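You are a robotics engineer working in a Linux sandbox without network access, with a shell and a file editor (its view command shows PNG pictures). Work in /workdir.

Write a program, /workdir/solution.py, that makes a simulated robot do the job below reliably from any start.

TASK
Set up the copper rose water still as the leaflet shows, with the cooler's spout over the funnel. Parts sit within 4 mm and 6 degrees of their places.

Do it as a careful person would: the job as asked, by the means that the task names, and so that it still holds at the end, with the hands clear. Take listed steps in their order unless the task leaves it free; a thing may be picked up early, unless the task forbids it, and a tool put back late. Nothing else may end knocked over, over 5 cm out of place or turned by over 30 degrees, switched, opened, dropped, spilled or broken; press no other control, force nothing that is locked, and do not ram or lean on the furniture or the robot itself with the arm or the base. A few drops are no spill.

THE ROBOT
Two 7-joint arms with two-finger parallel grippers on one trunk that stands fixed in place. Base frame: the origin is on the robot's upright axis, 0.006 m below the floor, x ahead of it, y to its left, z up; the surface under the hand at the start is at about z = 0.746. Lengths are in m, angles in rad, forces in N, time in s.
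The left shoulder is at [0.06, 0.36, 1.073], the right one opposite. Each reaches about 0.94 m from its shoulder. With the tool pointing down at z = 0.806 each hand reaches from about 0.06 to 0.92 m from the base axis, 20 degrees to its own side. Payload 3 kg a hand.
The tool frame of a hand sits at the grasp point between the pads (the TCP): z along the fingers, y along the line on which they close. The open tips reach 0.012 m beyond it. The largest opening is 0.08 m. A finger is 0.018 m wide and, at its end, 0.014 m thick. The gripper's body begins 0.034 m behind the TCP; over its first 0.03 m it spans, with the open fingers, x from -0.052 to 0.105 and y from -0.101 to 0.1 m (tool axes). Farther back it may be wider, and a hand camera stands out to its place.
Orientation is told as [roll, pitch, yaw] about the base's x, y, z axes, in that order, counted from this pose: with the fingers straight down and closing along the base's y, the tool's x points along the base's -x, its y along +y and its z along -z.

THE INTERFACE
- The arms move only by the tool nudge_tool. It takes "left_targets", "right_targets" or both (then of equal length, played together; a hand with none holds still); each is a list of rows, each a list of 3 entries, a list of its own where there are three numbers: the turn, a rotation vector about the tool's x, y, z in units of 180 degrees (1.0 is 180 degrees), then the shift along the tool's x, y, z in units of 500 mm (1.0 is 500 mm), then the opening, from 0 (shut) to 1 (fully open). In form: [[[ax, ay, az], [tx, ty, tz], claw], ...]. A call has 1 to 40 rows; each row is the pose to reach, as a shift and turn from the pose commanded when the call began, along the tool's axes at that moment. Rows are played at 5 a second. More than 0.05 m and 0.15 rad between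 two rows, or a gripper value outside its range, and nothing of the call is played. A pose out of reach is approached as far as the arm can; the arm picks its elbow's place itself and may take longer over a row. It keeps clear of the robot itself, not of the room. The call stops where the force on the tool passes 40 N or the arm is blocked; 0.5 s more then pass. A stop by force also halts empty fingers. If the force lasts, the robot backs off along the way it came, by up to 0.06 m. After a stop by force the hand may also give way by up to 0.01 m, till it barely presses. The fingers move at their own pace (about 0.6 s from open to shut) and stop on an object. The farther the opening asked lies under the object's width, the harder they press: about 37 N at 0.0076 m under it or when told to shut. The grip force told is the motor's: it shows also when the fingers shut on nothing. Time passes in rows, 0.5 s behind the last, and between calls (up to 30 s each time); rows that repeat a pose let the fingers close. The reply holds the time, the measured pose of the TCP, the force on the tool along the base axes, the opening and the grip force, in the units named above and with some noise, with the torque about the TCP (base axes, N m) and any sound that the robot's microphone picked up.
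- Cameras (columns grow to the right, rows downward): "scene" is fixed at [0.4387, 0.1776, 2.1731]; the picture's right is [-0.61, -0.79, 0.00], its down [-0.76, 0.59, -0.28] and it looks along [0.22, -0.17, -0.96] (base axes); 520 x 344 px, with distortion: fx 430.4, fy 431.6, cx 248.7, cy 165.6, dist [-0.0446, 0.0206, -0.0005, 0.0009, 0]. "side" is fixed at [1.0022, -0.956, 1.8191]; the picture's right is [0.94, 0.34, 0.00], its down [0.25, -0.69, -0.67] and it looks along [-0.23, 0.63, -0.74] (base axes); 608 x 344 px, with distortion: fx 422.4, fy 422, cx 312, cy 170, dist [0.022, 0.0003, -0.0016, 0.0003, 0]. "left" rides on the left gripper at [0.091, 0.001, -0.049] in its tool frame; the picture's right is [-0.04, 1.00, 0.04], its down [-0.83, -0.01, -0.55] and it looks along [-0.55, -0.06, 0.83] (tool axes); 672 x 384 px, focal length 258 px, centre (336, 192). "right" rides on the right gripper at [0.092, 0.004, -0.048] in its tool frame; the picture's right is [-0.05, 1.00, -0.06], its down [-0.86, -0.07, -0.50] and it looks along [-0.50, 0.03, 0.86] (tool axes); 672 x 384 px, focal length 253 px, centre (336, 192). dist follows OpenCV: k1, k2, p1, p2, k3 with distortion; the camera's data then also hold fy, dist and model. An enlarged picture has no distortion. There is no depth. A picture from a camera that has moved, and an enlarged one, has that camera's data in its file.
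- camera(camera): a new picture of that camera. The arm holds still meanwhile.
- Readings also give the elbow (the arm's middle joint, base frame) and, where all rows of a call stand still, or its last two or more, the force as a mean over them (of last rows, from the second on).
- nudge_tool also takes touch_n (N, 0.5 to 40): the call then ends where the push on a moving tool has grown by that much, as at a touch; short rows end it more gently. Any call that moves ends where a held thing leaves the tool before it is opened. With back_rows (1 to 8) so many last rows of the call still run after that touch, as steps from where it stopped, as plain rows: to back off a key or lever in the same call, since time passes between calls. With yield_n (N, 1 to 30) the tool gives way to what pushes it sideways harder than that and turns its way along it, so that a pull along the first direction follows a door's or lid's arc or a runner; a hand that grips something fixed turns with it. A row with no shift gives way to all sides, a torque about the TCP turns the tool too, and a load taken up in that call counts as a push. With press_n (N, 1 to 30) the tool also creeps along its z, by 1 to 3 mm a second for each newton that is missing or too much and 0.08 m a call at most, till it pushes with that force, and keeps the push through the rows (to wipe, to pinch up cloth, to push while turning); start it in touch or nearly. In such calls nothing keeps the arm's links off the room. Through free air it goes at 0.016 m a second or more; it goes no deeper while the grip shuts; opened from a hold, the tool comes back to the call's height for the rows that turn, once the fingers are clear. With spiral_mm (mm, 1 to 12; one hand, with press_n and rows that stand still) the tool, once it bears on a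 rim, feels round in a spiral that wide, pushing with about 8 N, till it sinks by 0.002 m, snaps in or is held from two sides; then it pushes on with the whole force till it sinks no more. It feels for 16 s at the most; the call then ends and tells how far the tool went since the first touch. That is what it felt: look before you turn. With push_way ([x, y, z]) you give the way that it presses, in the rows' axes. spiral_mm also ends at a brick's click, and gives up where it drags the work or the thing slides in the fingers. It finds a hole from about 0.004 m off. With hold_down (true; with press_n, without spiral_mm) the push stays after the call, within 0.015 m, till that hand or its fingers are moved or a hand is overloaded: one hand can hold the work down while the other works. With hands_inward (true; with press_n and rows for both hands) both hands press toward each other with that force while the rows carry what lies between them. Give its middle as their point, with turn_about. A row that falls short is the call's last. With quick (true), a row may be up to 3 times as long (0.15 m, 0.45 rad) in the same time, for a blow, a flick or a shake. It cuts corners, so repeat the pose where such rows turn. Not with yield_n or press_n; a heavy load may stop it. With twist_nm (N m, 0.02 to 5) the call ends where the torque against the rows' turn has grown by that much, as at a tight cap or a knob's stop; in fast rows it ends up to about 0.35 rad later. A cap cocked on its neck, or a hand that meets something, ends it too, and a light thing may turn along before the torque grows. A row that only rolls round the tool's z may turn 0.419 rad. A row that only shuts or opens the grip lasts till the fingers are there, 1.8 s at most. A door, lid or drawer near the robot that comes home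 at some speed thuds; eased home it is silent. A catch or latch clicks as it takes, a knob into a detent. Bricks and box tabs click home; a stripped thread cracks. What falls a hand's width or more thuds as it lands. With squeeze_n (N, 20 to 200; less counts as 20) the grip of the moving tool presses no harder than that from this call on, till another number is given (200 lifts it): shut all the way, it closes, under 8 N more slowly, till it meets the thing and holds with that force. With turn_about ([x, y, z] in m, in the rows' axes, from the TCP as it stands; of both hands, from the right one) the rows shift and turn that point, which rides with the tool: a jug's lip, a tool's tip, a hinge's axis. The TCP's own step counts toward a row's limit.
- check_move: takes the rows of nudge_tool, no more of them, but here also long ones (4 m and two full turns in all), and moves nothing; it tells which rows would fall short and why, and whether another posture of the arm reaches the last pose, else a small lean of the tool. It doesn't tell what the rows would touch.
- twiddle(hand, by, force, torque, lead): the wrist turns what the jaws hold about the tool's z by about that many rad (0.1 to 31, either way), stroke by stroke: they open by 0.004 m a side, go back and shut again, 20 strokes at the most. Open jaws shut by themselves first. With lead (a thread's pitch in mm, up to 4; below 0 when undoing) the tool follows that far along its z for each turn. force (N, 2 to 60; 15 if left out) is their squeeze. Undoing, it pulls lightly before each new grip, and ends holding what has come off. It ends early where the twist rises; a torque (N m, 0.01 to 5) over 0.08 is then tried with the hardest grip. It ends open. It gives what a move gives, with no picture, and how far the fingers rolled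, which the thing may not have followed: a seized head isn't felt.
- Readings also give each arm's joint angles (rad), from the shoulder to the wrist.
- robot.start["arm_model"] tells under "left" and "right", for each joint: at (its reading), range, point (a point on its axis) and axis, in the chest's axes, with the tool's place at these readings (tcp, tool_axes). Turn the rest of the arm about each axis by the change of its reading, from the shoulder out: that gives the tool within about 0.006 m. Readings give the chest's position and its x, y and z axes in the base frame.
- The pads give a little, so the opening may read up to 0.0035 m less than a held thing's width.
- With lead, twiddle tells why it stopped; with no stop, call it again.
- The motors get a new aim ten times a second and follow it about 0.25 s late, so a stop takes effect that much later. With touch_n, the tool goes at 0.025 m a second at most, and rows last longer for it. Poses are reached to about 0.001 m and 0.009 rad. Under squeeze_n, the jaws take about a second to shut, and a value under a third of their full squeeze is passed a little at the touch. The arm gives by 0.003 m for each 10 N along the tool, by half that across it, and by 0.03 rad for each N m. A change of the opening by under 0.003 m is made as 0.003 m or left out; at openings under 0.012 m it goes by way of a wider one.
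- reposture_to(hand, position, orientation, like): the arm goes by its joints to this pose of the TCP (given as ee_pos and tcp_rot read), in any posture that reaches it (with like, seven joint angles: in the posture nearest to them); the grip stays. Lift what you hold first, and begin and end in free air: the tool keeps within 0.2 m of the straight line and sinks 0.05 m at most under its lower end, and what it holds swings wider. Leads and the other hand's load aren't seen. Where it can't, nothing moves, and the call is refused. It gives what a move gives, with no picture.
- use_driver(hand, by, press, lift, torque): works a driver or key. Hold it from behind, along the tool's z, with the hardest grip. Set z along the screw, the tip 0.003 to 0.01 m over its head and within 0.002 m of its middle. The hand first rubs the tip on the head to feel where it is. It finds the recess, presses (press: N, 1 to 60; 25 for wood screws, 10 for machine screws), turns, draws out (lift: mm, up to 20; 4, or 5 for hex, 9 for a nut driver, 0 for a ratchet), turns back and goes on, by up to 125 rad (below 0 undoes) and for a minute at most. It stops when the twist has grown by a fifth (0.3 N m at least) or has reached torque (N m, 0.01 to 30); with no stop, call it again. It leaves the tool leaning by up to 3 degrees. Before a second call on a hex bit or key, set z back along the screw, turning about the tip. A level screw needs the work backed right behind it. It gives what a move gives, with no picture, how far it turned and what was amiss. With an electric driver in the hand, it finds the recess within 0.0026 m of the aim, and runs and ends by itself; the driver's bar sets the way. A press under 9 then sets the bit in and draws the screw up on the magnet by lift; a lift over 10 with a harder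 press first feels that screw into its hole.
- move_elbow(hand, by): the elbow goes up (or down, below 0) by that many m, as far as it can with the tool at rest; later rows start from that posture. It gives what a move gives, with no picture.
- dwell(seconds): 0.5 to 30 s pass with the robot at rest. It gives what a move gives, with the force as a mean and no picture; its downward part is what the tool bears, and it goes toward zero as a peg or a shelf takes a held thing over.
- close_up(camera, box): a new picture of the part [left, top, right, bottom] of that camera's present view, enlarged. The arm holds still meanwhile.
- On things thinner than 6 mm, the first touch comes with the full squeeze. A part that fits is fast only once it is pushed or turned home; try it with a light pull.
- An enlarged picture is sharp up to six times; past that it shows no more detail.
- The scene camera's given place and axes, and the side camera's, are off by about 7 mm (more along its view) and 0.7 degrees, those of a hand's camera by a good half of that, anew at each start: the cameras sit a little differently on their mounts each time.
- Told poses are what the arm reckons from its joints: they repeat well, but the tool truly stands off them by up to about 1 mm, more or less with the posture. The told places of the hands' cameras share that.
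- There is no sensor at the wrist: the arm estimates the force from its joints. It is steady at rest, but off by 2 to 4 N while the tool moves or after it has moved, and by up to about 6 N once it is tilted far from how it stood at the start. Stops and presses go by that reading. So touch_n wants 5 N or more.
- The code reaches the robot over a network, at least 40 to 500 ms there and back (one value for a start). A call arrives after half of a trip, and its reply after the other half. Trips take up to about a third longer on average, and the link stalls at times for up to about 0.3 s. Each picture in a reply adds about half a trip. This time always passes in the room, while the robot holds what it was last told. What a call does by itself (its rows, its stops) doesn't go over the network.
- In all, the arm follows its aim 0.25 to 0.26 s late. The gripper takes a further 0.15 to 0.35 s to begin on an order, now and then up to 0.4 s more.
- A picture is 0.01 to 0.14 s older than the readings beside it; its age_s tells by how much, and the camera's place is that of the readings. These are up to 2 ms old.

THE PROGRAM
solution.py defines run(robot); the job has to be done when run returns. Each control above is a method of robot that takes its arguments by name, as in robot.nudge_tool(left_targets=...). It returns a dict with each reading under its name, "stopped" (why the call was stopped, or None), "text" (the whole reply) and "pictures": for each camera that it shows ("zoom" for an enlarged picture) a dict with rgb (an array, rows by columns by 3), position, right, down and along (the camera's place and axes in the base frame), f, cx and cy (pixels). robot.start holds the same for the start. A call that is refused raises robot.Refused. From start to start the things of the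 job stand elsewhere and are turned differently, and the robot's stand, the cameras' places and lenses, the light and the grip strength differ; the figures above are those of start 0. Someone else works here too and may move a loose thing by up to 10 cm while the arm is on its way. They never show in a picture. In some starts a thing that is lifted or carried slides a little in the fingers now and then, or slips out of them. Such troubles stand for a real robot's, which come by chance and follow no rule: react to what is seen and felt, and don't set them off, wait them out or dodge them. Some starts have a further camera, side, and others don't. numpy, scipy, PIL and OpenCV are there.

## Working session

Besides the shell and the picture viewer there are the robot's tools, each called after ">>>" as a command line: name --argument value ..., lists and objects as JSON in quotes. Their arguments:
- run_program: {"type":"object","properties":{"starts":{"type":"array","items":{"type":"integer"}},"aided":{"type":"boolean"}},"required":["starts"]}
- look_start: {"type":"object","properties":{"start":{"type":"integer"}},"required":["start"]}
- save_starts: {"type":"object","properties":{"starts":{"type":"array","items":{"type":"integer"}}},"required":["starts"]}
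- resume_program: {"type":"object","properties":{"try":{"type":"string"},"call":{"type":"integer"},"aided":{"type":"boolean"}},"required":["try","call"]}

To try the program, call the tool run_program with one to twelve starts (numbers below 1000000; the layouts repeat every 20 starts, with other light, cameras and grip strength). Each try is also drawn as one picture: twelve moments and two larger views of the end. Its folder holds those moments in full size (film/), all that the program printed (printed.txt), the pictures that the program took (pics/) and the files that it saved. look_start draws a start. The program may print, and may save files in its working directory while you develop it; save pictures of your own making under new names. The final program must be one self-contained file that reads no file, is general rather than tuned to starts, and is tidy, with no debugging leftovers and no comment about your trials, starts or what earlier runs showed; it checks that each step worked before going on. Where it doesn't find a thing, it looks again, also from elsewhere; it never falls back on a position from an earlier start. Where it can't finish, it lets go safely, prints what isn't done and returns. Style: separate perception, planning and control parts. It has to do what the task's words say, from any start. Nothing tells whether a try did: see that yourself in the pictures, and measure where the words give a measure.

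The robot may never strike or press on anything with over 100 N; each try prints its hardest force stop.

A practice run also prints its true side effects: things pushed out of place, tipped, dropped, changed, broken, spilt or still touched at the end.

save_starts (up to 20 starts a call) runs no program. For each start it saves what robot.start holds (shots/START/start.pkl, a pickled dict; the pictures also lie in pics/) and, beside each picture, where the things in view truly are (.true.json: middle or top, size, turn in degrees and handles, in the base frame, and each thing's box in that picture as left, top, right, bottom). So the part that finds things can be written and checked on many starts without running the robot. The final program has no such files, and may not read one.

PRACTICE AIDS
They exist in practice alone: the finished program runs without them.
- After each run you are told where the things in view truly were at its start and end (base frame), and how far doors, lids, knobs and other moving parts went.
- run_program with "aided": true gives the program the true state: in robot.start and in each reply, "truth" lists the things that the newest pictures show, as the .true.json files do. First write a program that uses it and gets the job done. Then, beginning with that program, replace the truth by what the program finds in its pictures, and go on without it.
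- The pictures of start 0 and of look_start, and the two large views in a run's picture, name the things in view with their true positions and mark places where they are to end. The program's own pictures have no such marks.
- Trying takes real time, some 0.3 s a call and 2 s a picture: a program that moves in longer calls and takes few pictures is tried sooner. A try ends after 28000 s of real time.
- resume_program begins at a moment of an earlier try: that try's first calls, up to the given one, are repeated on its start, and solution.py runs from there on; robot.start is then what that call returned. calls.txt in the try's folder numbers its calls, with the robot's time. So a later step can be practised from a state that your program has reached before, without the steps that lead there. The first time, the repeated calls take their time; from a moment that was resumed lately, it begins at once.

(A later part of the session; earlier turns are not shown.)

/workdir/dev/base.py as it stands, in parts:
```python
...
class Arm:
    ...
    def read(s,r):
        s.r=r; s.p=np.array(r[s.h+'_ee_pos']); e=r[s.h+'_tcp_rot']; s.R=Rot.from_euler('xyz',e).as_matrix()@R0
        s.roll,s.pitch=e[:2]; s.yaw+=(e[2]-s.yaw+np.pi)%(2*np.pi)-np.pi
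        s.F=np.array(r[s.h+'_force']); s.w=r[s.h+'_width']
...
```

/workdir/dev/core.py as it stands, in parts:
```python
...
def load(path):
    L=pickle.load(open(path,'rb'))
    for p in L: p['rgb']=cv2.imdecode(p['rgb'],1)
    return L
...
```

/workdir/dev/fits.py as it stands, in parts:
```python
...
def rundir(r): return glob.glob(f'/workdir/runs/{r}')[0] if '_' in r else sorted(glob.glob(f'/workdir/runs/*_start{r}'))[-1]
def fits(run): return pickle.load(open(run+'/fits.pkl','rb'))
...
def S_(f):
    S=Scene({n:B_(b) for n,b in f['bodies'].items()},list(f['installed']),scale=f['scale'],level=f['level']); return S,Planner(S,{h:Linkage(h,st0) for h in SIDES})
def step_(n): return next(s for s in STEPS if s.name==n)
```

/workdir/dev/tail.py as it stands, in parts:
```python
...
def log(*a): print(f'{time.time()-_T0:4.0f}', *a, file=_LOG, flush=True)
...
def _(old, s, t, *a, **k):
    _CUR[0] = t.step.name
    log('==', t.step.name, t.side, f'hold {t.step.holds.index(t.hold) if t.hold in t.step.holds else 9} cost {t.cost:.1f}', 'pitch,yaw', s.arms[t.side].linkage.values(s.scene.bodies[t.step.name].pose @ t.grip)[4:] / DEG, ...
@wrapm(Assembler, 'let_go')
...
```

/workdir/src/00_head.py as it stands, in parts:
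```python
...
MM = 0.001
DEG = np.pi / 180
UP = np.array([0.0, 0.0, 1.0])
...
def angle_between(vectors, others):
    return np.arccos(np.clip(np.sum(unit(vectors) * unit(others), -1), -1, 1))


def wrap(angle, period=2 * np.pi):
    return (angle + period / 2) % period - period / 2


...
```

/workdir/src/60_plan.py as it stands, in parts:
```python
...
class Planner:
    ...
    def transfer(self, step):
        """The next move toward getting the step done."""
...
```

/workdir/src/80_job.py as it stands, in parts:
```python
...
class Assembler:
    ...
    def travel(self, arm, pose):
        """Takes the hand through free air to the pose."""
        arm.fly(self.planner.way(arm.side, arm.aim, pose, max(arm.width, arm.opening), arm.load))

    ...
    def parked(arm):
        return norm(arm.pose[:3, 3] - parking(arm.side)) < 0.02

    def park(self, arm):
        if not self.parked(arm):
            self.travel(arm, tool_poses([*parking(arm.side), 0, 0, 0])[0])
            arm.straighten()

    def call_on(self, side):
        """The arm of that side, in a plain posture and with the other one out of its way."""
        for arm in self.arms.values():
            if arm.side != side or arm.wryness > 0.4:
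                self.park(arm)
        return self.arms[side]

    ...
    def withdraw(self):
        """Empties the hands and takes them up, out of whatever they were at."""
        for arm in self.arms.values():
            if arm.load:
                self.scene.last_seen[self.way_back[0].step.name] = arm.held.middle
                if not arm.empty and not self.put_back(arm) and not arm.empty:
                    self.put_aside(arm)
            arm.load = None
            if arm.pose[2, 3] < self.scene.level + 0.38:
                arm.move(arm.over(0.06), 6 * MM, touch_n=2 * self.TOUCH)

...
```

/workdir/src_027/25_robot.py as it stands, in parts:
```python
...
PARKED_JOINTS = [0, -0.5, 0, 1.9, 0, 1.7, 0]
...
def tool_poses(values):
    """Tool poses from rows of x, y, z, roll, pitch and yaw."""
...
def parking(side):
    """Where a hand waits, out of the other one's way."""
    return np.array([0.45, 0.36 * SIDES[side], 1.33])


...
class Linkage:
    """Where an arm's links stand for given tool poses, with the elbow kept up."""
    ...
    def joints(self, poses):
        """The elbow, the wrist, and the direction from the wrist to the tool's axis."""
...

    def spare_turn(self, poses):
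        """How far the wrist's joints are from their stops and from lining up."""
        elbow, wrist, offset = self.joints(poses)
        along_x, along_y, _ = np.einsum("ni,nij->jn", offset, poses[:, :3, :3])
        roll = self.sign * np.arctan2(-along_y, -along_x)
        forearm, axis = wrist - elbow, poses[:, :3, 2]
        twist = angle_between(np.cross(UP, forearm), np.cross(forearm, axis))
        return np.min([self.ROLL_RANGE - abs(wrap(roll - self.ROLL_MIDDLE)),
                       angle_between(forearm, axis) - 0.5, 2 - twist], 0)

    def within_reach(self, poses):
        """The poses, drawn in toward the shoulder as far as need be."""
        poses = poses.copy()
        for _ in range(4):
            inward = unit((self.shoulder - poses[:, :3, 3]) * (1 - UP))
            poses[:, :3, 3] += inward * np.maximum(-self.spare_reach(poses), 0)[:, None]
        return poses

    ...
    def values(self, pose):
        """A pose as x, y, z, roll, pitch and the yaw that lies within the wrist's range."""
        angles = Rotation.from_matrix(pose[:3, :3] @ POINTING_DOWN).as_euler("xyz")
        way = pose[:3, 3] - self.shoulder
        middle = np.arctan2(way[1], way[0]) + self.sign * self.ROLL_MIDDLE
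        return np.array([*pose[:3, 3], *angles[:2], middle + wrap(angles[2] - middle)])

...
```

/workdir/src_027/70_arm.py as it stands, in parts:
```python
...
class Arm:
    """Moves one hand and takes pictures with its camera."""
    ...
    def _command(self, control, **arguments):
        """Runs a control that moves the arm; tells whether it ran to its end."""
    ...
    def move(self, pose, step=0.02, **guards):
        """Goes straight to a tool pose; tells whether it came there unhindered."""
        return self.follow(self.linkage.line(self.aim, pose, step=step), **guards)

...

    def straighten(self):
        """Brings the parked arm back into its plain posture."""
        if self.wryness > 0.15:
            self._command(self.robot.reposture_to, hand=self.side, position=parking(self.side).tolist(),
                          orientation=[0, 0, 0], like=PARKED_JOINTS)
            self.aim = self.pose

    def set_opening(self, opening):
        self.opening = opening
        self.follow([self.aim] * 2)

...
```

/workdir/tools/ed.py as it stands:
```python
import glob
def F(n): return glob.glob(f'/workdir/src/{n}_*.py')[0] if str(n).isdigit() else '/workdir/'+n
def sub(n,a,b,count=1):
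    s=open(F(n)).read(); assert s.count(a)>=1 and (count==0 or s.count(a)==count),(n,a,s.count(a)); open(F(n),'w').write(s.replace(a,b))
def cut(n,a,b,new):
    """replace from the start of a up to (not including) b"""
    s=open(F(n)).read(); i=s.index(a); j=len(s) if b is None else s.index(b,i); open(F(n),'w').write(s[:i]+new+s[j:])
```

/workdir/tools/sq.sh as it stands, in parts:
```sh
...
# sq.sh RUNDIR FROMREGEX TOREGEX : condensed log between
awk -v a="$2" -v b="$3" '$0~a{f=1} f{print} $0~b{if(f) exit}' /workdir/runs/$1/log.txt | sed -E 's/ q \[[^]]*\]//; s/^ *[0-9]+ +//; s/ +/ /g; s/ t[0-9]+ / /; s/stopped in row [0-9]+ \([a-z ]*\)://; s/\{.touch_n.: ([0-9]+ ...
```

```bash
cd /workdir && awk '/== ring left/{f=1} f&&/ mv /{print} /SETBACK/{if(f)exit}' runs/030_start14054/log.txt | sed -E 's/ +/ /g; s/ F \[[^]]*\]//; s/\{[^}]*\}//' | cut -d' ' -f4- | cut -c1-120; tail -4 runs/030_start14054/log.txt | sed -E 's/ +/ /g' | cut -c1-170; grep -E '^(228|232|233)\b' runs/030_start14054/calls.txt | cut -c1-400; sed -n 228p runs/030_start14054/calls.txt | cut -c1-300
```

```text
c207 t480 l n16 [815.1 168.4 897.7] [ -0.2 22.7 -101.1] w 79.5 q [ 0.3 1. 0.1 0.9 -0.5 1.3 -1.3] 
c208 t483 l n15 [799. 67.7 834.2] [ -0.2 36.2 -155.8] w 79.5 q [ 0.4 0.9 0.1 1.3 -1. 0.6 -1.6] 
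c210 t486 l n9 [877.9 103.8 816.5] [ -0.4 36. -155.8] w 25.8 q [ 0.3 1.2 0.1 0.9 -0.9 0.7 -1.8] 
c213 t490 l n13  [877.8 103.8 767.1] [ -0.4 36. -155.8] w 25.8 q [ 0.3 1.4 0.1 0.7 -0.8 0.7 -1.8] 
c215 t497 l n5 [878.1 103.5 768.7] [ 0.2 36. -155.6] w 42.3 q [ 0.3 1.4 0.1 0.7 -0.8 0.7 -1.8] 
c216 t500 l n9 [878. 104. 796.2] [ -0.4 36. -155.8] w 42.3 q [ 0.3 1.3 0.1 0.8 -0.9 0.7 -1.8] 
c217 t501 l n4  [876.7 103.4 797.3] [ 0.2 36.2 -155.5] w 42.3 q [ 0.3 1.3 0.1 0.9 -0.9 0.7 -1.8] 
c219 t506 l n20 [739.5 25.9 791.6] [ 0.1 36.9 113.4] w 42.3 q [-0.4 1.3 1. 1.5 -0.9 0.4 -3.6] 
c221 t509 l n9  [739.7 25.7 770.9] [ 0.1 36.9 113.4] w 42.3 q [-0.4 1.4 0.9 1.5 -1. 0.3 -3.6] 
c222 t511 l n9  [740.4 25.9 768.3] [ 0.7 36.5 113.9] w 42.3 q [-0.4 1.4 0.9 1.5 -0.9 0.4 -3.6] STOP stopped in row 5 (le
c223 t513 l n5 [740.3 26. 768.2] [ 0.6 37. 113.7] w 32.2 q [-0.4 1.4 0.9 1.5 -0.9 0.3 -3.6] 
c225 t516 l n10 [740.2 26.1 808.1] [ 0.6 37. 113.7] w 32.2 q [-0.4 1.3 1. 1.6 -0.9 0.4 -3.6] 
c226 t518 l n9 [705.8 108.7 833.6] [ 0.6 37. 113.7] w 32.2 q [-0.7 1.2 1.1 1.8 -1. 0.4 -3.6] 
c228 t521 l n18 [704.9 108.5 961.6] [ 0.5 36.9 113.7] w 32.2 q [-0.8 1.1 1.3 1.9 -0.9 0.6 -3.5] STOP stopped in row 6 (l
 465 SETBACK the left hand was stopped on its way
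 465 mv c237 t538 l n20 [ 642.2 151. 1238.1] [ 0.1 29.8 89.1] F [-1.2 0.2 0.2] w 32.2 q [-0.4 1.7 2.5 1.5 -1.5 2.1 -3.6] 
 465 SETBACK the left hand was stopped on its way
 465 end
228 521.0 s nudge_tool
232 532.6 s nudge_tool
233 533.6 s nudge_tool
228 521.0 s nudge_tool
```

```bash
cd /workdir/dev && python - <<'EOF'
from fits import *
L=Linkage('left',st0)
def info(v):
    P=tool_poses([v[0],v[1],v[2],0,v[3]*DEG,v[4]*DEG]); elbow,wrist,offset=L.joints(P); ax,ay,_=np.einsum("ni,nij->jn", offset, P[:, :3, :3]); roll=L.sign*np.arctan2(-ay,-ax); fa=wrist-elbow; axis=P[:,:3,2]
    print(v,'roll',roll,'bend',angle_between(fa,axis),'twist',angle_between(np.cross(UP, fa), np.cross(fa, axis)),'spare',L.spare_turn(P),L.values(P[0])[5]/DEG)
info((.878,.104,.797,36,-155.8)); info((.74,.026,.768,36,114)); info((.74,.026,.792,36.9,113.4)); info((.705,.108,.833,37,113.7)); info((.705,.108,1.02,37,113.7)); info((.68,.108,1.168,34.6,104)); info((.65,.142,1.2,30,90))
F,_=fits(rundir('14054')); f=[f for f in F if f['kind']=='plan'][-2]; S,P=S_(f); T=P.transfer(step_('ring')); print(L.values(T.release)*[1,1,1,57.3,57.3,57.3],T.cost)
EOF
cd ..; python - <<'EOF'
import glob,re,numpy as np
for d in sorted(glob.glob('/workdir/runs/0[23]*_start*/log.txt')):
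    r=d.split('/')[-2]
    if int(r[:3])<22: continue
    Q=np.array([list(map(float,m.split())) for m in re.findall(r' mv .* q \[([^]]*)\]',open(d).read())]); t=open(d).read()
    if len(Q) and (abs(Q[:,2]).max()>1.0 or Q[:,6].min()<-3.45 or Q[:,6].max()>1.95 or 'blocked' in t): print(r[:3],r[9:],abs(Q[:,2]).max(),Q[:,6].min(),Q[:,6].max(),t.count('blocked'),end=' | ')
EOF
```

```text
(0.878, 0.104, 0.797, 36, -155.8) roll [-2.02] bend [0.82] twist [0.61] spare [0.32] -155.79999999999998
(0.74, 0.026, 0.768, 36, 114) roll [1.71] bend [0.53] twist [0.89] spare [0.03] -246.0
(0.74, 0.026, 0.792, 36.9, 113.4) roll [1.7] bend [0.55] twist [0.89] spare [0.05] -246.59999999999997
(0.705, 0.108, 0.833, 37, 113.7) roll [1.53] bend [0.56] twist [0.98] spare [0.06] -246.29999999999998
(0.705, 0.108, 1.02, 37, 113.7) roll [1.85] bend [0.79] twist [0.7] spare [0.01] -246.29999999999998
(0.68, 0.108, 1.168, 34.6, 104) roll [1.92] bend [1.18] twist [0.57] spare [-0.06] 104.00000000000001
(0.65, 0.142, 1.2, 30, 90) roll [1.74] bend [1.46] twist [0.52] spare [0.13] 90.0
[   0.74    0.03    0.77    0.     36.   -245.02] 15.670032117765352
022 32 0.7 -3.0 2.0 0 | 022 33 0.8 -3.0 2.1 0 | 022 35 0.8 -3.0 2.0 0 | 022 36 0.7 -3.1 2.0 0 | 022 37 0.7 -3.3 2.0 0 | 023 1004 0.9 -3.2 2.1 0 | 023 1010 0.9 -2.9 2.1 0 | 023 2007 1.1 -3.3 2.1 0 | 023 7006 0.8 -3.1 2.1 0 | 023 9005 0.9 -3.0 2.1 0 | 024 2011 0.9 -3.1 2.0 0 | 024 2019 1.1 -3.0 2.1 0 | 024 3016 2.4 -3.1 2.1 0 | 024 3018 0.8 -3.0 2.1 0 | 024 5012 1.1 -2.9 2.0 0 | 024 5014 2.6 -3.5 2.1 0 | 026 2019 1.0 -3.1 2.1 0 | 026 5005 2.6 -3.2 2.1 0 | 026 5009 0.9 -3.0 2.1 0 | 027 45 1.3 -3.0 2.1 0 | 027 47 1.3 -3.4 2.0 0 | 027 61 1.1 -3.2 1.8 0 | 029 45 0.7 -3.0 2.1 0 | 029 50 2.5 -2.9 2.1 0 | 029 53 0.8 -3.0 2.1 0 | 030 11058 0.8 -3.1 2.1 0 | 030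 13059 2.5 -2.9 2.1 0 | 030 14054 2.5 -3.6 1.7 2 | 030 23057 1.1 -3.2 2.1 0 | 030 24055 0.8 -3.0 2.0 0 | 
```

```bash
cd /workdir && PYTHONPATH=tools python - <<'EOF'
from ed import *
cut('25','    def spare_turn','    def within_reach','''    def _middle_yaw(self, poses):
        """The tool's yaw at which the last joint is about in the middle of its range."""
        way = poses[..., :3, 3] - self.shoulder
        return np.arctan2(way[..., 1], way[..., 0]) + self.sign * self.ROLL_MIDDLE

    def spare_turn(self, poses):
        """How far the wrist's joints are from their stops and from lining up."""
        elbow, wrist, offset = self.joints(poses)
        along_x, along_y, _ = np.einsum("ni,nij->jn", offset, poses[:, :3, :3])
        yaw = wrap(np.arctan2(-poses[:, 1, 0], -poses[:, 0, 0]) - self._middle_yaw(poses))
        roll = yaw + wrap(np.arctan2(-along_y, -along_x) - self.sign * self.ROLL_MIDDLE - yaw)
        forearm, axis = wrist - elbow, poses[:, :3, 2]
        twist = angle_between(np.cross(UP, forearm), np.cross(forearm, axis))
        return np.min([self.ROLL_RANGE - abs(roll), self.ROLL_RANGE + 0.25 - abs(yaw),
                       angle_between(forearm, axis) - 0.5, 2 - twist], 0)

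''')
sub('25','''        way = pose[:3, 3] - self.shoulder
        middle = np.arctan2(way[1], way[0]) + self.sign * self.ROLL_MIDDLE
''','''        middle = self._middle_yaw(pose)
''')
cut('70','    def straighten','    def set_opening','''    def straighten(self):
        """Takes the arm by its joints into its plain parking posture."""
        self._command(self.robot.reposture_to, hand=self.side, position=parking(self.side).tolist(),
                      orientation=[0, 0, 0], like=PARKED_JOINTS)
        self.aim = self.pose

''')
cut('80','    def park(self','    def call_on','''    def above_all(self, arm):
        return arm.pose[2, 3] > self.scene.level + 0.38

    def park(self, arm):
        if self.parked(arm):
            return
        try:
            self.travel(arm, tool_poses([*parking(arm.side), 0, 0, 0])[0])
        except Setback:
            if not self.above_all(arm):
                raise
        if arm.wryness > 0.15 or not self.parked(arm):
            arm.straighten()

''')
sub('80','if arm.pose[2, 3] < self.scene.level + 0.38:','if not self.above_all(arm):')
EOF
for r in 24055 18056 23057 11058 13059; do echo "--$r"; awk '/FORCED/{f=1} f' runs/030_start$r/log.txt | grep -E 'SETBACK|NOTE|==' | grep -v -E 'dropped for|q 0.00' | sed -E 's/^ *[0-9]+ +//; s/ +/ /g; s/NOTE //; s/\.[0-9]?( |\])/\1/g; s/pitch,yaw//; s/load #[0-9]+ q.*tilt//' | cut -c1-80 | head -24 | tr '\n' ';'; echo; done
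```

```text
--24055
FORCED pillar c412 [803 -85 908] fall 120;fallen #106 PILLAR q 0.75 [820 10 778 ] tilt 90;== pillar right hold 9 cost 38  [ 36 -100] SPOT [ 784 -193 777];PUSH pillar [820 10 778 ] > [ 794 -137 778 ];fallen #112 PILLAR q 0.69 [821 1 777] tilt 90;== pillar right hold 9 cost 39  [ 36 -100] SPOT [ 789 -202 777];PUSH pillar [821 1 777] > [ 795 -146 777];fallen #119 PILLAR q 0.72 [821 -4 777] tilt 90;== pillar right hold 9 cost 38  [ 36 -100] SPOT [ 789 -209 777];PUSH pillar [821 -4 777] > [ 795 -152 777];fallen #126 PILLAR q 0.73 [821 -5 777] tilt 90;== pillar right hold 9 cost 38  [ 36 -100] SPOT [ 788 -209 776];PUSH pillar [821 -5 777] > [ 795 -153 777];fallen #133 PILLAR q 0.74 [822 -7 777] tilt 90;== pillar right hold 9 cost 38  [ 36 -100] SPOT [ 788 -211 777];PUSH pillar [822 -7 777] > [ 796 -155 777];fallen #140 PILLAR q 0.74 [822 -8 777] tilt 90;== pillar right hold 9 cost 38  [ 36 -100] SPOT [ 788 -212 777];PUSH pillar [822 -8 777] > [ 796 -156 777];fallen #147 PILLAR q 0.72 [823 -9 777] tilt 89;== pillar right hold 9 cost 38  [ 36 -100] SPOT [ 788 -212 776];PUSH pillar [823 -9 777] > [ 796 -156 777];fallen #154 PILLAR q 0.77 [823 -10 776] tilt 90;== pillar right hold 9 cost 38  [ 36 -100] SPOT [ 788 -214 776];
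--18056
FORCED ring c200 [743 212 872] fall 88;fallen #45 RING q 0.83 [716 212 750] tilt 0;fallen #46 PHIAL q 0.82 [651 233 773] tilt 0;== ring left hold 0 cost 4  [ 12 -63] ;== boiler left hold 0 cost 2  [ 24 -160] ;FORCED boiler c312 [785 217 890] fall 100;fallen #64 BOILER q 0.83 [781 215 778] tilt 0;== boiler left hold 0 cost 1  [-12 -52 ] ;== sieve plate left hold 0 cost 3  [18 -0] ;FORCED sieve plate c402 [780 83 965] fall 181;fallen #81 PLATE q 0.85 [710 11 759] tilt 106;== sieve plate left hold 9 cost 20  [0 0] SPOT [772 9 769];PUSH sieve plate [710 11 759] > [740 11 759];fallen #88 PLATE q 0.83 [706 12 759] tilt 106;== sieve plate left hold 0 cost 16  [2 0] SPOT [624 -65 769];== sieve plate left hold 0 cost 9  [51 89] ;SETBACK the sieve plate is not where it was;fallen #106 PLATE q 0.79 [838 99 861] tilt 0;== column left hold 0 cost 3  [12 0] ;FORCED column c620 [826 147 958] fall 176;fallen #115 COLUMN q 0.83 [975 300 772] tilt 90;SETBACK no hand can bring the column to its place;fallen #119 COLUMN q 0.84 [975 300 772] tilt 90;SETBACK no hand can bring the column to its place;
--23057
FORCED phial c428 [ 746 -293 857] fall 82;fallen #101 PHIAL q 0.78 [ 718 -278 758] tilt 90;== phial right hold 9 cost 27  [ 24 -100] SPOT [ 738 -455 758];PUSH phial [ 718 -278 758] > [ 744 -426 758];fallen #107 PHIAL q 0.78 [ 730 -285 759 ] tilt 90;== phial right hold 2 cost 24  [-12 72] SPOT [685 52 759];== phial right hold 0 cost 6  [ 54 135] ;== pillar right hold 0 cost 3  [24 -1] ;== funnel right hold 0 cost 3  [-12 99] ;== cooler left hold 1 cost 5  [ 30 -167] ;FORCED cooler c663 [657 -53 815 ] fall 26;fallen #147 COOLER q 0.76 [614 -74 779 ] tilt 0;== cooler right hold 1 cost 5  [-17 -13] ;== coil right hold 0 cost 2  [ 24 -50] ;FORCED coil c742 [ 772 -131 821] fall 31;fallen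 #164 COIL q 0.66 [ 832 -171 767] tilt 90;== coil right hold 9 cost 25  [-12 80] SPOT [ 822 -101 767];PUSH coil [ 832 -171 767] > [ 827 -141 767];fallen #168 COIL q 0.67 [ 824 -146 767] tilt 91;== coil right hold 0 cost 9  [-12 98] ;== pipe right hold 0 cost 4  [ 36 -119] ;== thermometer right hold 0 cost 5  [36 -1] ;FORCED thermometer c930 [ 767 -158 846] fall 90;fallen #193 THERMOMETER q 0.66 [ 770 -282 756] tilt 179;
--11058
FORCED first leg c128 [738 81 845] fall 58;fallen #21 LEG q 0.91 [766 79 775] tilt 90;== first leg left hold 9 cost 15  [ 0 -200] SPOT [647 -42 775];PUSH first leg [766 79 775] > [691 -50 775];fallen #28 LEG q 0.32 [625 240 830] tilt 113;fallen #31 LEG q 0.48 [ 963 -645 745] tilt 90;SETBACK the first leg was not found;fallen #34 LEG q 0.48 [ 593 -645 745] tilt 90;fallen #36 LEG q 0.29 [732 -57 810] tilt 5;fallen #37 LEG q 0.47 [ 629 -645 749] tilt 90;SETBACK the first leg was not found;fallen #39 LEG q 0.50 [ 699 -295 808] tilt 4;fallen #40 LEG q 0.52 [ 884 -645 749] tilt 90;fallen #41 LEG q 0.49 [ 732 -645 745] tilt 90;fallen #42 LEG q 0.50 [ 790 -645 750] tilt 90;fallen #43 LEG q 0.35 [841 210 770 ] tilt 118;SETBACK the first leg was not found;fallen #46 LEG q 0.46 [ 762 -645 750] tilt 90;fallen #47 LEG q 0.42 [ 686 -645 746] tilt 88;fallen #48 LEG q 0.39 [733 -22 789] tilt 24;fallen #49 LEG q 0.59 [976 137 800] tilt 30;== ring left hold 0 cost 218  [ 18 -179] SPOT [709 459 749];SETBACK no hand can bring the first leg to its place;fallen #62 LEG q 0.32 [624 242 823] tilt 115;
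--13059
FORCED phial c387 [ 761 -411 795] fall 29;fallen #95 PHIAL q 0.82 [ 780 -396 750] tilt 90;== phial right hold 9 cost 18  [ 12 -40] SPOT [ 772 -440 750];PUSH phial [ 780 -396 750] > [ 795 -422 750];fallen #99 PHIAL q 0.85 [ 794 -413 749] tilt 90;== phial right hold 0 cost 15  [ 6 42] SPOT [ 775 -377 750];== phial right hold 0 cost 7  [ 54 -89] ;== pillar right hold 0 cost 2  [-12 91] ;== funnel right hold 0 cost 2  [ -6 131] ;== cooler right hold 0 cost 4  [-6 38] ;FORCED cooler c608 [ 697 -135 924 ] fall 144;fallen #138 COOLER q 0.33 [823 -47 816] tilt 174;fallen #142 COOLER q 0.89 [543 -94 764] tilt 90;== cooler left hold 9 cost 16  [ 12 -20] SPOT [ 634 -108 764];PUSH cooler [543 -94 764] > [ 599 -115 764];fallen #148 COOLER q 0.88 [ 586 -108 764] tilt 90;== cooler left hold 0 cost 13  [ 71 -174] SPOT [ 657 -130 734];== cooler right hold 0 cost 3  [-6 40] ;== coil right hold 0 cost 2  [-12 60] ;FORCED coil c814 [ 696 -152 992] fall 212;fallen #171 COIL q 0.70 [ 694 -153 758] tilt 90;== coil right hold 9 cost 13  [ 0 60] SPOT [ 689 -326 758];PUSH coil [ 694 -153 758] > [ 720 -301 758];fallen #176 COIL q 0.72 [ 754 -268 758] tilt 90;
```

```bash
cd /workdir && for r in 24055 23057 18056; do echo "--$r"; grep -m2 -A12 'NOTE PUSH' runs/030_start$r/log.txt | grep -E "touch_n|n5 " | sed -E 's/ q \[[^]]*\]//; s/^ *[0-9]+ +//; s/ +/ /g; s/ t[0-9]+ / /; s/stopped in row ([0-9]+) \([a-z ]*\):/\1/; s/\{.touch_n.: ([0-9]+)\}/T\1/; s/\] \[[^]]*\] F/] F/' | cut -c1-110 | head -9; done; awk '/FORCED thermo/{f=1} f' runs/030_start23057/log.txt | grep -E 'SETBACK|NOTE|==' | cut -c6-110| sed -E 's/ +/ /g' | head -12;  awk '/FORCED thermo/{f=1} f' runs/030_start13059/log.txt | grep -E 'SETBACK|NOTE|==' | cut -c6-110| sed -E 's/ +/ /g' | head -8
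```

```text
--24055
mv c493 r n4 T15 [804.3 -77.4 860.1] F [ 4.2 -1.7 -0.4] w 79.8 
mv c495 r n5 [804.3 -77.3 860. ] F [ 4. -1.7 -0.4] w 0.0 
mv c497 r n20 T15 [815.7 -21.3 811.4] F [ 2.8 -0.5 2.3] w 0.0 
mv c498 r n20 T10 [808.6 -59.6 810. ] F [ 4.1 0.4 -0.6] w 0.0 
mv c499 r n20 T10 [801.8 -98.8 809.7] F [ 5.2 1.1 -0.1] w 0.0 
mv c500 r n20 T10 [ 795.5 -137.5 810.4] F [ 3.1 -1.5 0. ] w 0.0 
mv c501 r n19 T10 [ 789.7 -168.9 809.5] F [4.2 0.1 0. ] w 0.0 
mv c502 r n4 T10 [ 790.5 -161.3 809.9] F [ 3.2 -1.6 -0.6] w 0.0 
mv c548 r n4 T15 [806.2 -86.4 859.4] F [ 4.1 0.6 -0.1] w 80.0 
--23057
mv c478 r n4 T15 [ 705.9 -347.4 857. ] F [ 0.6 -0.6 -0.7] w 79.9 
mv c480 r n5 [ 706.6 -347.4 857. ] F [ 1.1 -1.1 -0.7] w 0.0 
mv c482 r n20 T15 [ 713.7 -300.3 790. ] F [-0.4 1.1 4.1] w 0.0 
mv c483 r n20 T10 [ 720.2 -339.4 786.9] F [-1.8 0.5 -1. ] w 0.0 
mv c484 r n20 T10 [ 727.1 -377.8 787.5] F [ 0.9 1.5 -1.2] w 0.0 
mv c485 r n20 T10 [ 733.8 -416.5 787.1] F [ 0.4 0.3 -1.5] w 0.0 
mv c486 r n19 T10 [ 738.9 -447.4 787.1] F [ 0. 0.1 -1.9] w 0.0 
mv c487 r n4 T10 [ 738.1 -439.9 787.1] F [-0.3 -0.1 -2.1] w 0.0 
mv c786 r n5 [ 831.8 -172. 888.3] F [-0.3 0.8 -1.1] w 0.0 
--18056
mv c452 l n4 T15 [734.8 10.9 878.2] F [-0.3 3.7 1.1] w 79.7 
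mv c454 l n5 [734.8 10.9 878.2] F [-0.2 3.6 1.2] w 0.0 
mv c456 l n20 T15 [707.9 11.5 789.9] F [-1.2 2.7 2.2] w 0.0 
mv c457 l n19 T10 [737.5 11.2 789.6] F [-1.6 1.6 1.9] w 0.0 
mv c458 l n4 T10 [729.6 10.8 789.4] F [0.4 1.6 0.8] w 0.0 
mv c461 l n4 T15 [ 600.6 260. 1030. ] F [-0.5 2. -0.7] w 80.1 
NOTE FORCED thermometer c930 [ 767.7 -158.4 846.2] fall 90
SETBACK dropped for a test
 NOTE fallen #193 THERMOMETER q 0.66 [ 770.2 -282.1 756.9] tilt 179
== thermometer right hold 9 cost 42.3 pitch,yaw [ 0. -0.] SPOT [ 775.2 -311.4 771.3]
NOTE PUSH thermometer [ 770.2 -282.1 756.9] > [ 775.4 -311.7 756.9]
 NOTE fallen #200 THERMOMETER q 0.69 [ 771.8 -288.1 757.1] tilt 178
== thermometer right hold 1 cost 22.4 pitch,yaw [-22.3 89.5] SPOT [635.6 -83.5 763.5]
== thermometer left hold 0 cost 12.5 pitch,yaw [-10. -89.5] SPOT [639.4 380.3 745.9]
 load #212 q 0.90 rot [10.1 0.1 -0.7] foot [-0.4 -0.3 -3.7] tilt [-1.1 57.3] NOTE thermometer slid
== thermometer left hold 0 cost 4.0 pitch,yaw [31.7 90. ] 
 load #220 q 0.73 rot [-6. -0. 0.2] foot [-0.4 0.8 -8.1] tilt [-0.2 50.4] NOTE thermometer slid
 load #223 q 0.49 rot [0.3 5.5 0. ] foot [-0.5 -0.2 -5.8] tilt [ 5.9 -0.4] NOTE thermometer slid
NOTE FORCED thermometer c1076 [ 664.7 -102. 892.9] fall 146
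SETBACK dropped for a test
 NOTE fallen #214 THERMOMETER q 0.75 [ 732. -181.2 748.8] tilt 180
== thermometer right hold 9 cost 31.5 pitch,yaw [0. 0.] SPOT [ 742.4 -240.2 763.2]
NOTE PUSH thermometer [ 732. -181.2 748.8] > [ 742.4 -240.3 748.8]
 NOTE fallen #219 THERMOMETER q 0.76 [ 736.1 -237.7 747.9] tilt 180
== thermometer right hold 1 cost 22.8 pitch,yaw [ 54.3 -71.6] SPOT [ 679. -200.3 754.1]
== thermometer left hold 0 cost 7.8 pitch,yaw [-20.6 -42.4] 
```

```bash
cd /workdir && cat tools/build.py; cat > dev/drag.py <<'EOF'

def run(robot):
    np.set_printoptions(precision=1, suppress=True)
    arm = Arm(robot, "right"); arm.opening = 0.0
    def where():
        t = [x for x in robot.camera(camera="right")["truth"] if "pillar" in str(x.get("name", x))]
        return np.array(t[0]["middle"]) * 1e3 if t else None
    P = lambda p: tool_poses([*np.array(p) * MM, 0, 36 * DEG, -100 * DEG])[0]
    d = np.array([-26, -147, 0]) / 150; p = np.array([815.7, -21.3, 0]) - 12 * d
    arm.move(P(p + [0, 0, 850])); print(where())
    for z in (809, 807, 805):
        arm.move(P(p + [0, 0, z]), 3 * MM); f = arm.force; p = p + 8 * d
        arm.move(P(p + [0, 0, z]), 2 * MM); print(z, f, arm.force, arm.pose[:3, 3] * 1e3, where())
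EOF
python tools/build.py drag
```

```text
import glob,sys
s='\n\n'.join(open(f).read() for f in sorted(glob.glob('/workdir/src/*.py')))
if len(sys.argv)>1: s+=''.join(open(f'/workdir/dev/{n}.py').read() for n in sys.argv[1:])
compile(s,'solution.py','exec'); open('/workdir/solution.py','w').write(s); print(len(s.splitlines()),'lines')
2309 lines
```

>>> resume_program --try "030_start24055" --call 495 --aided true

```text
start 24055: the program crashed; ended at 1305 s after 0 calls; force stops 0; side effects: none; picture: runs/031_start24055/film.png
truly, at the start (base frame, m): spirit burner middle [0.721, 0.231, 0.758], turned -62.0 degrees; tripod leg middle [0.61, 0.212, 0.787], turned 105.0 degrees; tripod leg middle [0.62, 0.171, 0.787], turned 117.0 degrees; tripod leg middle [0.63, 0.13, 0.787], turned -124.0 degrees; tripod ring middle [0.924, 0.166, 0.744], turned -68.0 degrees; copper boiler middle [0.853, 0.316, 0.773], turned -105.0 degrees; sieve plate middle [0.72, -0.384, 0.773], turned -92.0 degrees; copper column middle [0.767, 0.322, 0.768], turned -65.0 degrees; petal sieve middle [0.678, -0.096, 0.764], turned -114.0 degrees; copper dome middle [0.632, 0.358, 0.769], turned -97.0 degrees; wooden pillar middle [0.656, -0.2, 0.803], turned -97.0 degrees; blue phial middle [0.64, 0.078, 0.768], turned -109.0 degrees; small funnel middle [0.668, -0.264, 0.766], turned 71.0 degrees; copper cooler middle [0.787, -0.267, 0.774], turned -94.0 degrees; cooling coil middle [0.822, -0.473, 0.779], turned -104.0 degrees; swan neck pipe middle [0.899, -0.319, 0.789], turned -69.0 degrees
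truly, at the end (base frame, m): spirit burner middle [0.763, 0.045, 0.778], turned -114.0 degrees; tripod leg middle [0.715, 0.055, 0.787], turned 20.0 degrees; tripod leg middle [0.778, -0.001, 0.787], turned -178.0 degrees; tripod leg middle [0.795, 0.081, 0.787], turned 151.0 degrees; tripod ring middle [0.766, 0.038, 0.824], turned -162.0 degrees; copper boiler middle [0.764, 0.045, 0.851], turned -107.0 degrees; sieve plate middle [0.763, 0.045, 0.855], turned 116.0 degrees; copper column middle [0.765, 0.044, 0.902], turned -62.0 degrees; petal sieve middle [0.766, 0.044, 0.919], turned -55.0 degrees; copper dome middle [0.765, 0.044, 0.95], turned 111.0 degrees; wooden pillar middle [0.82, 0.01, 0.778], turned 170.0 degrees; blue phial middle [0.894, -0.071, 0.788], turned -30.0 degrees; small funnel middle [0.668, -0.264, 0.766], turned 71.0 degrees; copper cooler middle [0.787, -0.267, 0.774], turned -94.0 degrees; cooling coil middle [0.822, -0.473, 0.779], turned -104.0 degrees; swan neck pipe middle [0.899, -0.319, 0.789], turned -69.0 degrees
Traceback (most recent call last):
  File "solution.py", line 2300, in run
    arm = Arm(robot, "right"); arm.opening = 0.0
  File "solution.py", line 1784, in __init__
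    self._first_view = View(robot.start["pictures"][side])
                            ~~~~~~~~~~~~~~~~~~~~~~~^^^^^^
KeyError: 'right'
```

```bash
cd /workdir && python - <<'EOF'
s=open('dev/drag.py').read()
s=s.replace('    arm = Arm(robot','''    robot.start["pictures"] = robot.camera(camera="right")["pictures"]
    robot.start.setdefault("arm_model", {"right": {"point": [[0.06, -0.36, 0]]}})
    arm = Arm(robot''')
open('dev/drag.py','w').write(s)
EOF
python tools/build.py drag; python -c "
import json,glob
print(str(json.load(open(glob.glob('/workdir/shots/0/pics/*scene*.true.json')[0])))[:300])"
```

```text
2311 lines
{'time_s': 0.0, 'things': [{'name': 'spirit burner', 'centre': [0.76, 0.174, 0.765], 'size': [0.046, 0.046, 0.038], 'yaw': -102.0, 'tilt': 0, 'foot_top_z': [0.746, 0.785], 'box': [184, 204, 199, 215]}, {'name': 'tripod leg', 'centre': [0.642, -0.464, 0.795], 'size': [0.012, 0.012, 0.09], 'yaw': 47.0
```

>>> resume_program --try "030_start24055" --call 495 --aided true

```text
start 24055: the program crashed; ended at 1308 s after 3 calls; force stops 0; side effects: the hand isn't clear of sl pot; picture: runs/032_start24055/film.png
truly, at the start (base frame, m): spirit burner middle [0.721, 0.231, 0.758], turned -62.0 degrees; tripod leg middle [0.61, 0.212, 0.787], turned 105.0 degrees; tripod leg middle [0.62, 0.171, 0.787], turned 117.0 degrees; tripod leg middle [0.63, 0.13, 0.787], turned -124.0 degrees; tripod ring middle [0.924, 0.166, 0.744], turned -68.0 degrees; copper boiler middle [0.853, 0.316, 0.773], turned -105.0 degrees; sieve plate middle [0.72, -0.384, 0.773], turned -92.0 degrees; copper column middle [0.767, 0.322, 0.768], turned -65.0 degrees; petal sieve middle [0.678, -0.096, 0.764], turned -114.0 degrees; copper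 dome middle [0.632, 0.358, 0.769], turned -97.0 degrees; wooden pillar middle [0.656, -0.2, 0.803], turned -97.0 degrees; blue phial middle [0.64, 0.078, 0.768], turned -109.0 degrees; small funnel middle [0.668, -0.264, 0.766], turned 71.0 degrees; copper cooler middle [0.787, -0.267, 0.774], turned -94.0 degrees; cooling coil middle [0.822, -0.473, 0.779], turned -104.0 degrees; swan neck pipe middle [0.899, -0.319, 0.789], turned -69.0 degrees
truly, at the end (base frame, m): spirit burner middle [0.763, 0.045, 0.778], turned -114.0 degrees; tripod leg middle [0.715, 0.055, 0.787], turned 20.0 degrees; tripod leg middle [0.778, -0.001, 0.787], turned -178.0 degrees; tripod leg middle [0.795, 0.081, 0.787], turned 151.0 degrees; tripod ring middle [0.766, 0.038, 0.824], turned -162.0 degrees; copper boiler middle [0.764, 0.045, 0.851], turned -107.0 degrees; copper column middle [0.765, 0.044, 0.902], turned -62.0 degrees; copper dome middle [0.765, 0.044, 0.95], turned 111.0 degrees; wooden pillar middle [0.82, 0.01, 0.778], turned 170.0 degrees; blue phial middle [0.894, -0.071, 0.788], turned -30.0 degrees; small funnel middle [0.668, -0.264, 0.766], turned 71.0 degrees; copper cooler middle [0.787, -0.267, 0.774], turned -94.0 degrees; cooling coil middle [0.822, -0.473, 0.779], turned -104.0 degrees; swan neck pipe middle [0.899, -0.319, 0.789], turned -69.0 degrees; thermometer middle [0.679, -0.324, 0.759], turned -68.0 degrees; still board middle [0.813, 0.001, 0.753], turned -42.0 degrees
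Traceback (most recent call last):
  File "solution.py", line 2308, in run
    arm.move(P(p + [0, 0, 850])); print(where())
                                        ~~~~~^^
  File "solution.py", line 2305, in where
    return np.array(t[0]["middle"]) * 1e3 if t else None
                    ~~~~^^^^^^^^^^
KeyError: 'middle'
```

```bash
cd /workdir && sed -i 's/\["middle"\]/["centre"]/; s/- 12 \* d/- 4 * d/; s/for z in (809, 807, 805)/for z in (807, 805.5, 808.5)/; s/p + 8 \* d/p + 6 * d/' dev/drag.py && python tools/build.py drag
```

```text
2311 lines
```

>>> resume_program --try "030_start24055" --call 495 --aided true

```text
start 24055: the program ran to its end; ended at 1328 s after 15 calls; force stops 0; side effects: sl pillar is still touched; picture: runs/033_start24055/film.png
truly, at the start (base frame, m): spirit burner middle [0.721, 0.231, 0.758], turned -62.0 degrees; tripod leg middle [0.61, 0.212, 0.787], turned 105.0 degrees; tripod leg middle [0.62, 0.171, 0.787], turned 117.0 degrees; tripod leg middle [0.63, 0.13, 0.787], turned -124.0 degrees; tripod ring middle [0.924, 0.166, 0.744], turned -68.0 degrees; copper boiler middle [0.853, 0.316, 0.773], turned -105.0 degrees; sieve plate middle [0.72, -0.384, 0.773], turned -92.0 degrees; copper column middle [0.767, 0.322, 0.768], turned -65.0 degrees; petal sieve middle [0.678, -0.096, 0.764], turned -114.0 degrees; copper dome middle [0.632, 0.358, 0.769], turned -97.0 degrees; wooden pillar middle [0.656, -0.2, 0.803], turned -97.0 degrees; blue phial middle [0.64, 0.078, 0.768], turned -109.0 degrees; small funnel middle [0.668, -0.264, 0.766], turned 71.0 degrees; copper cooler middle [0.787, -0.267, 0.774], turned -94.0 degrees; cooling coil middle [0.822, -0.473, 0.779], turned -104.0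 degrees; swan neck pipe middle [0.899, -0.319, 0.789], turned -69.0 degrees
truly, at the end (base frame, m): spirit burner middle [0.763, 0.045, 0.778], turned -114.0 degrees; tripod leg middle [0.715, 0.055, 0.787], turned 20.0 degrees; tripod leg middle [0.778, -0.001, 0.787], turned -178.0 degrees; tripod leg middle [0.795, 0.081, 0.787], turned 151.0 degrees; tripod ring middle [0.766, 0.038, 0.824], turned -162.0 degrees; copper boiler middle [0.764, 0.045, 0.851], turned -107.0 degrees; copper column middle [0.765, 0.044, 0.902], turned -62.0 degrees; copper dome middle [0.765, 0.044, 0.95], turned 111.0 degrees; wooden pillar middle [0.826, 0.003, 0.782], turned 164.0 degrees; blue phial middle [0.894, -0.071, 0.788], turned -30.0 degrees; small funnel middle [0.668, -0.264, 0.766], turned 71.0 degrees; copper cooler middle [0.787, -0.267, 0.774], turned -94.0 degrees; cooling coil middle [0.822, -0.473, 0.779], turned -104.0 degrees; swan neck pipe middle [0.899, -0.319, 0.789], turned -69.0 degrees; thermometer middle [0.679, -0.324, 0.759], turned -68.0 degrees; still board middle [0.813, 0.001, 0.753], turned -42.0 degrees
[820.  10. 778.]
807 [ 5.  -1.6  6.9] [ 4.1 -1.3 -0.4] [816.3 -22.2 811.9] [823.   8. 778.]
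805.5 [4.6 0.2 0.3] [ 2.8 -0.6 -0.1] [815.8 -28.2 811.6] [823.   6. 778.]
808.5 [4.3 0.7 2. ] [ 4.7 -1.   3.3] [813.6 -33.5 811.5] [826.   3. 782.]
```

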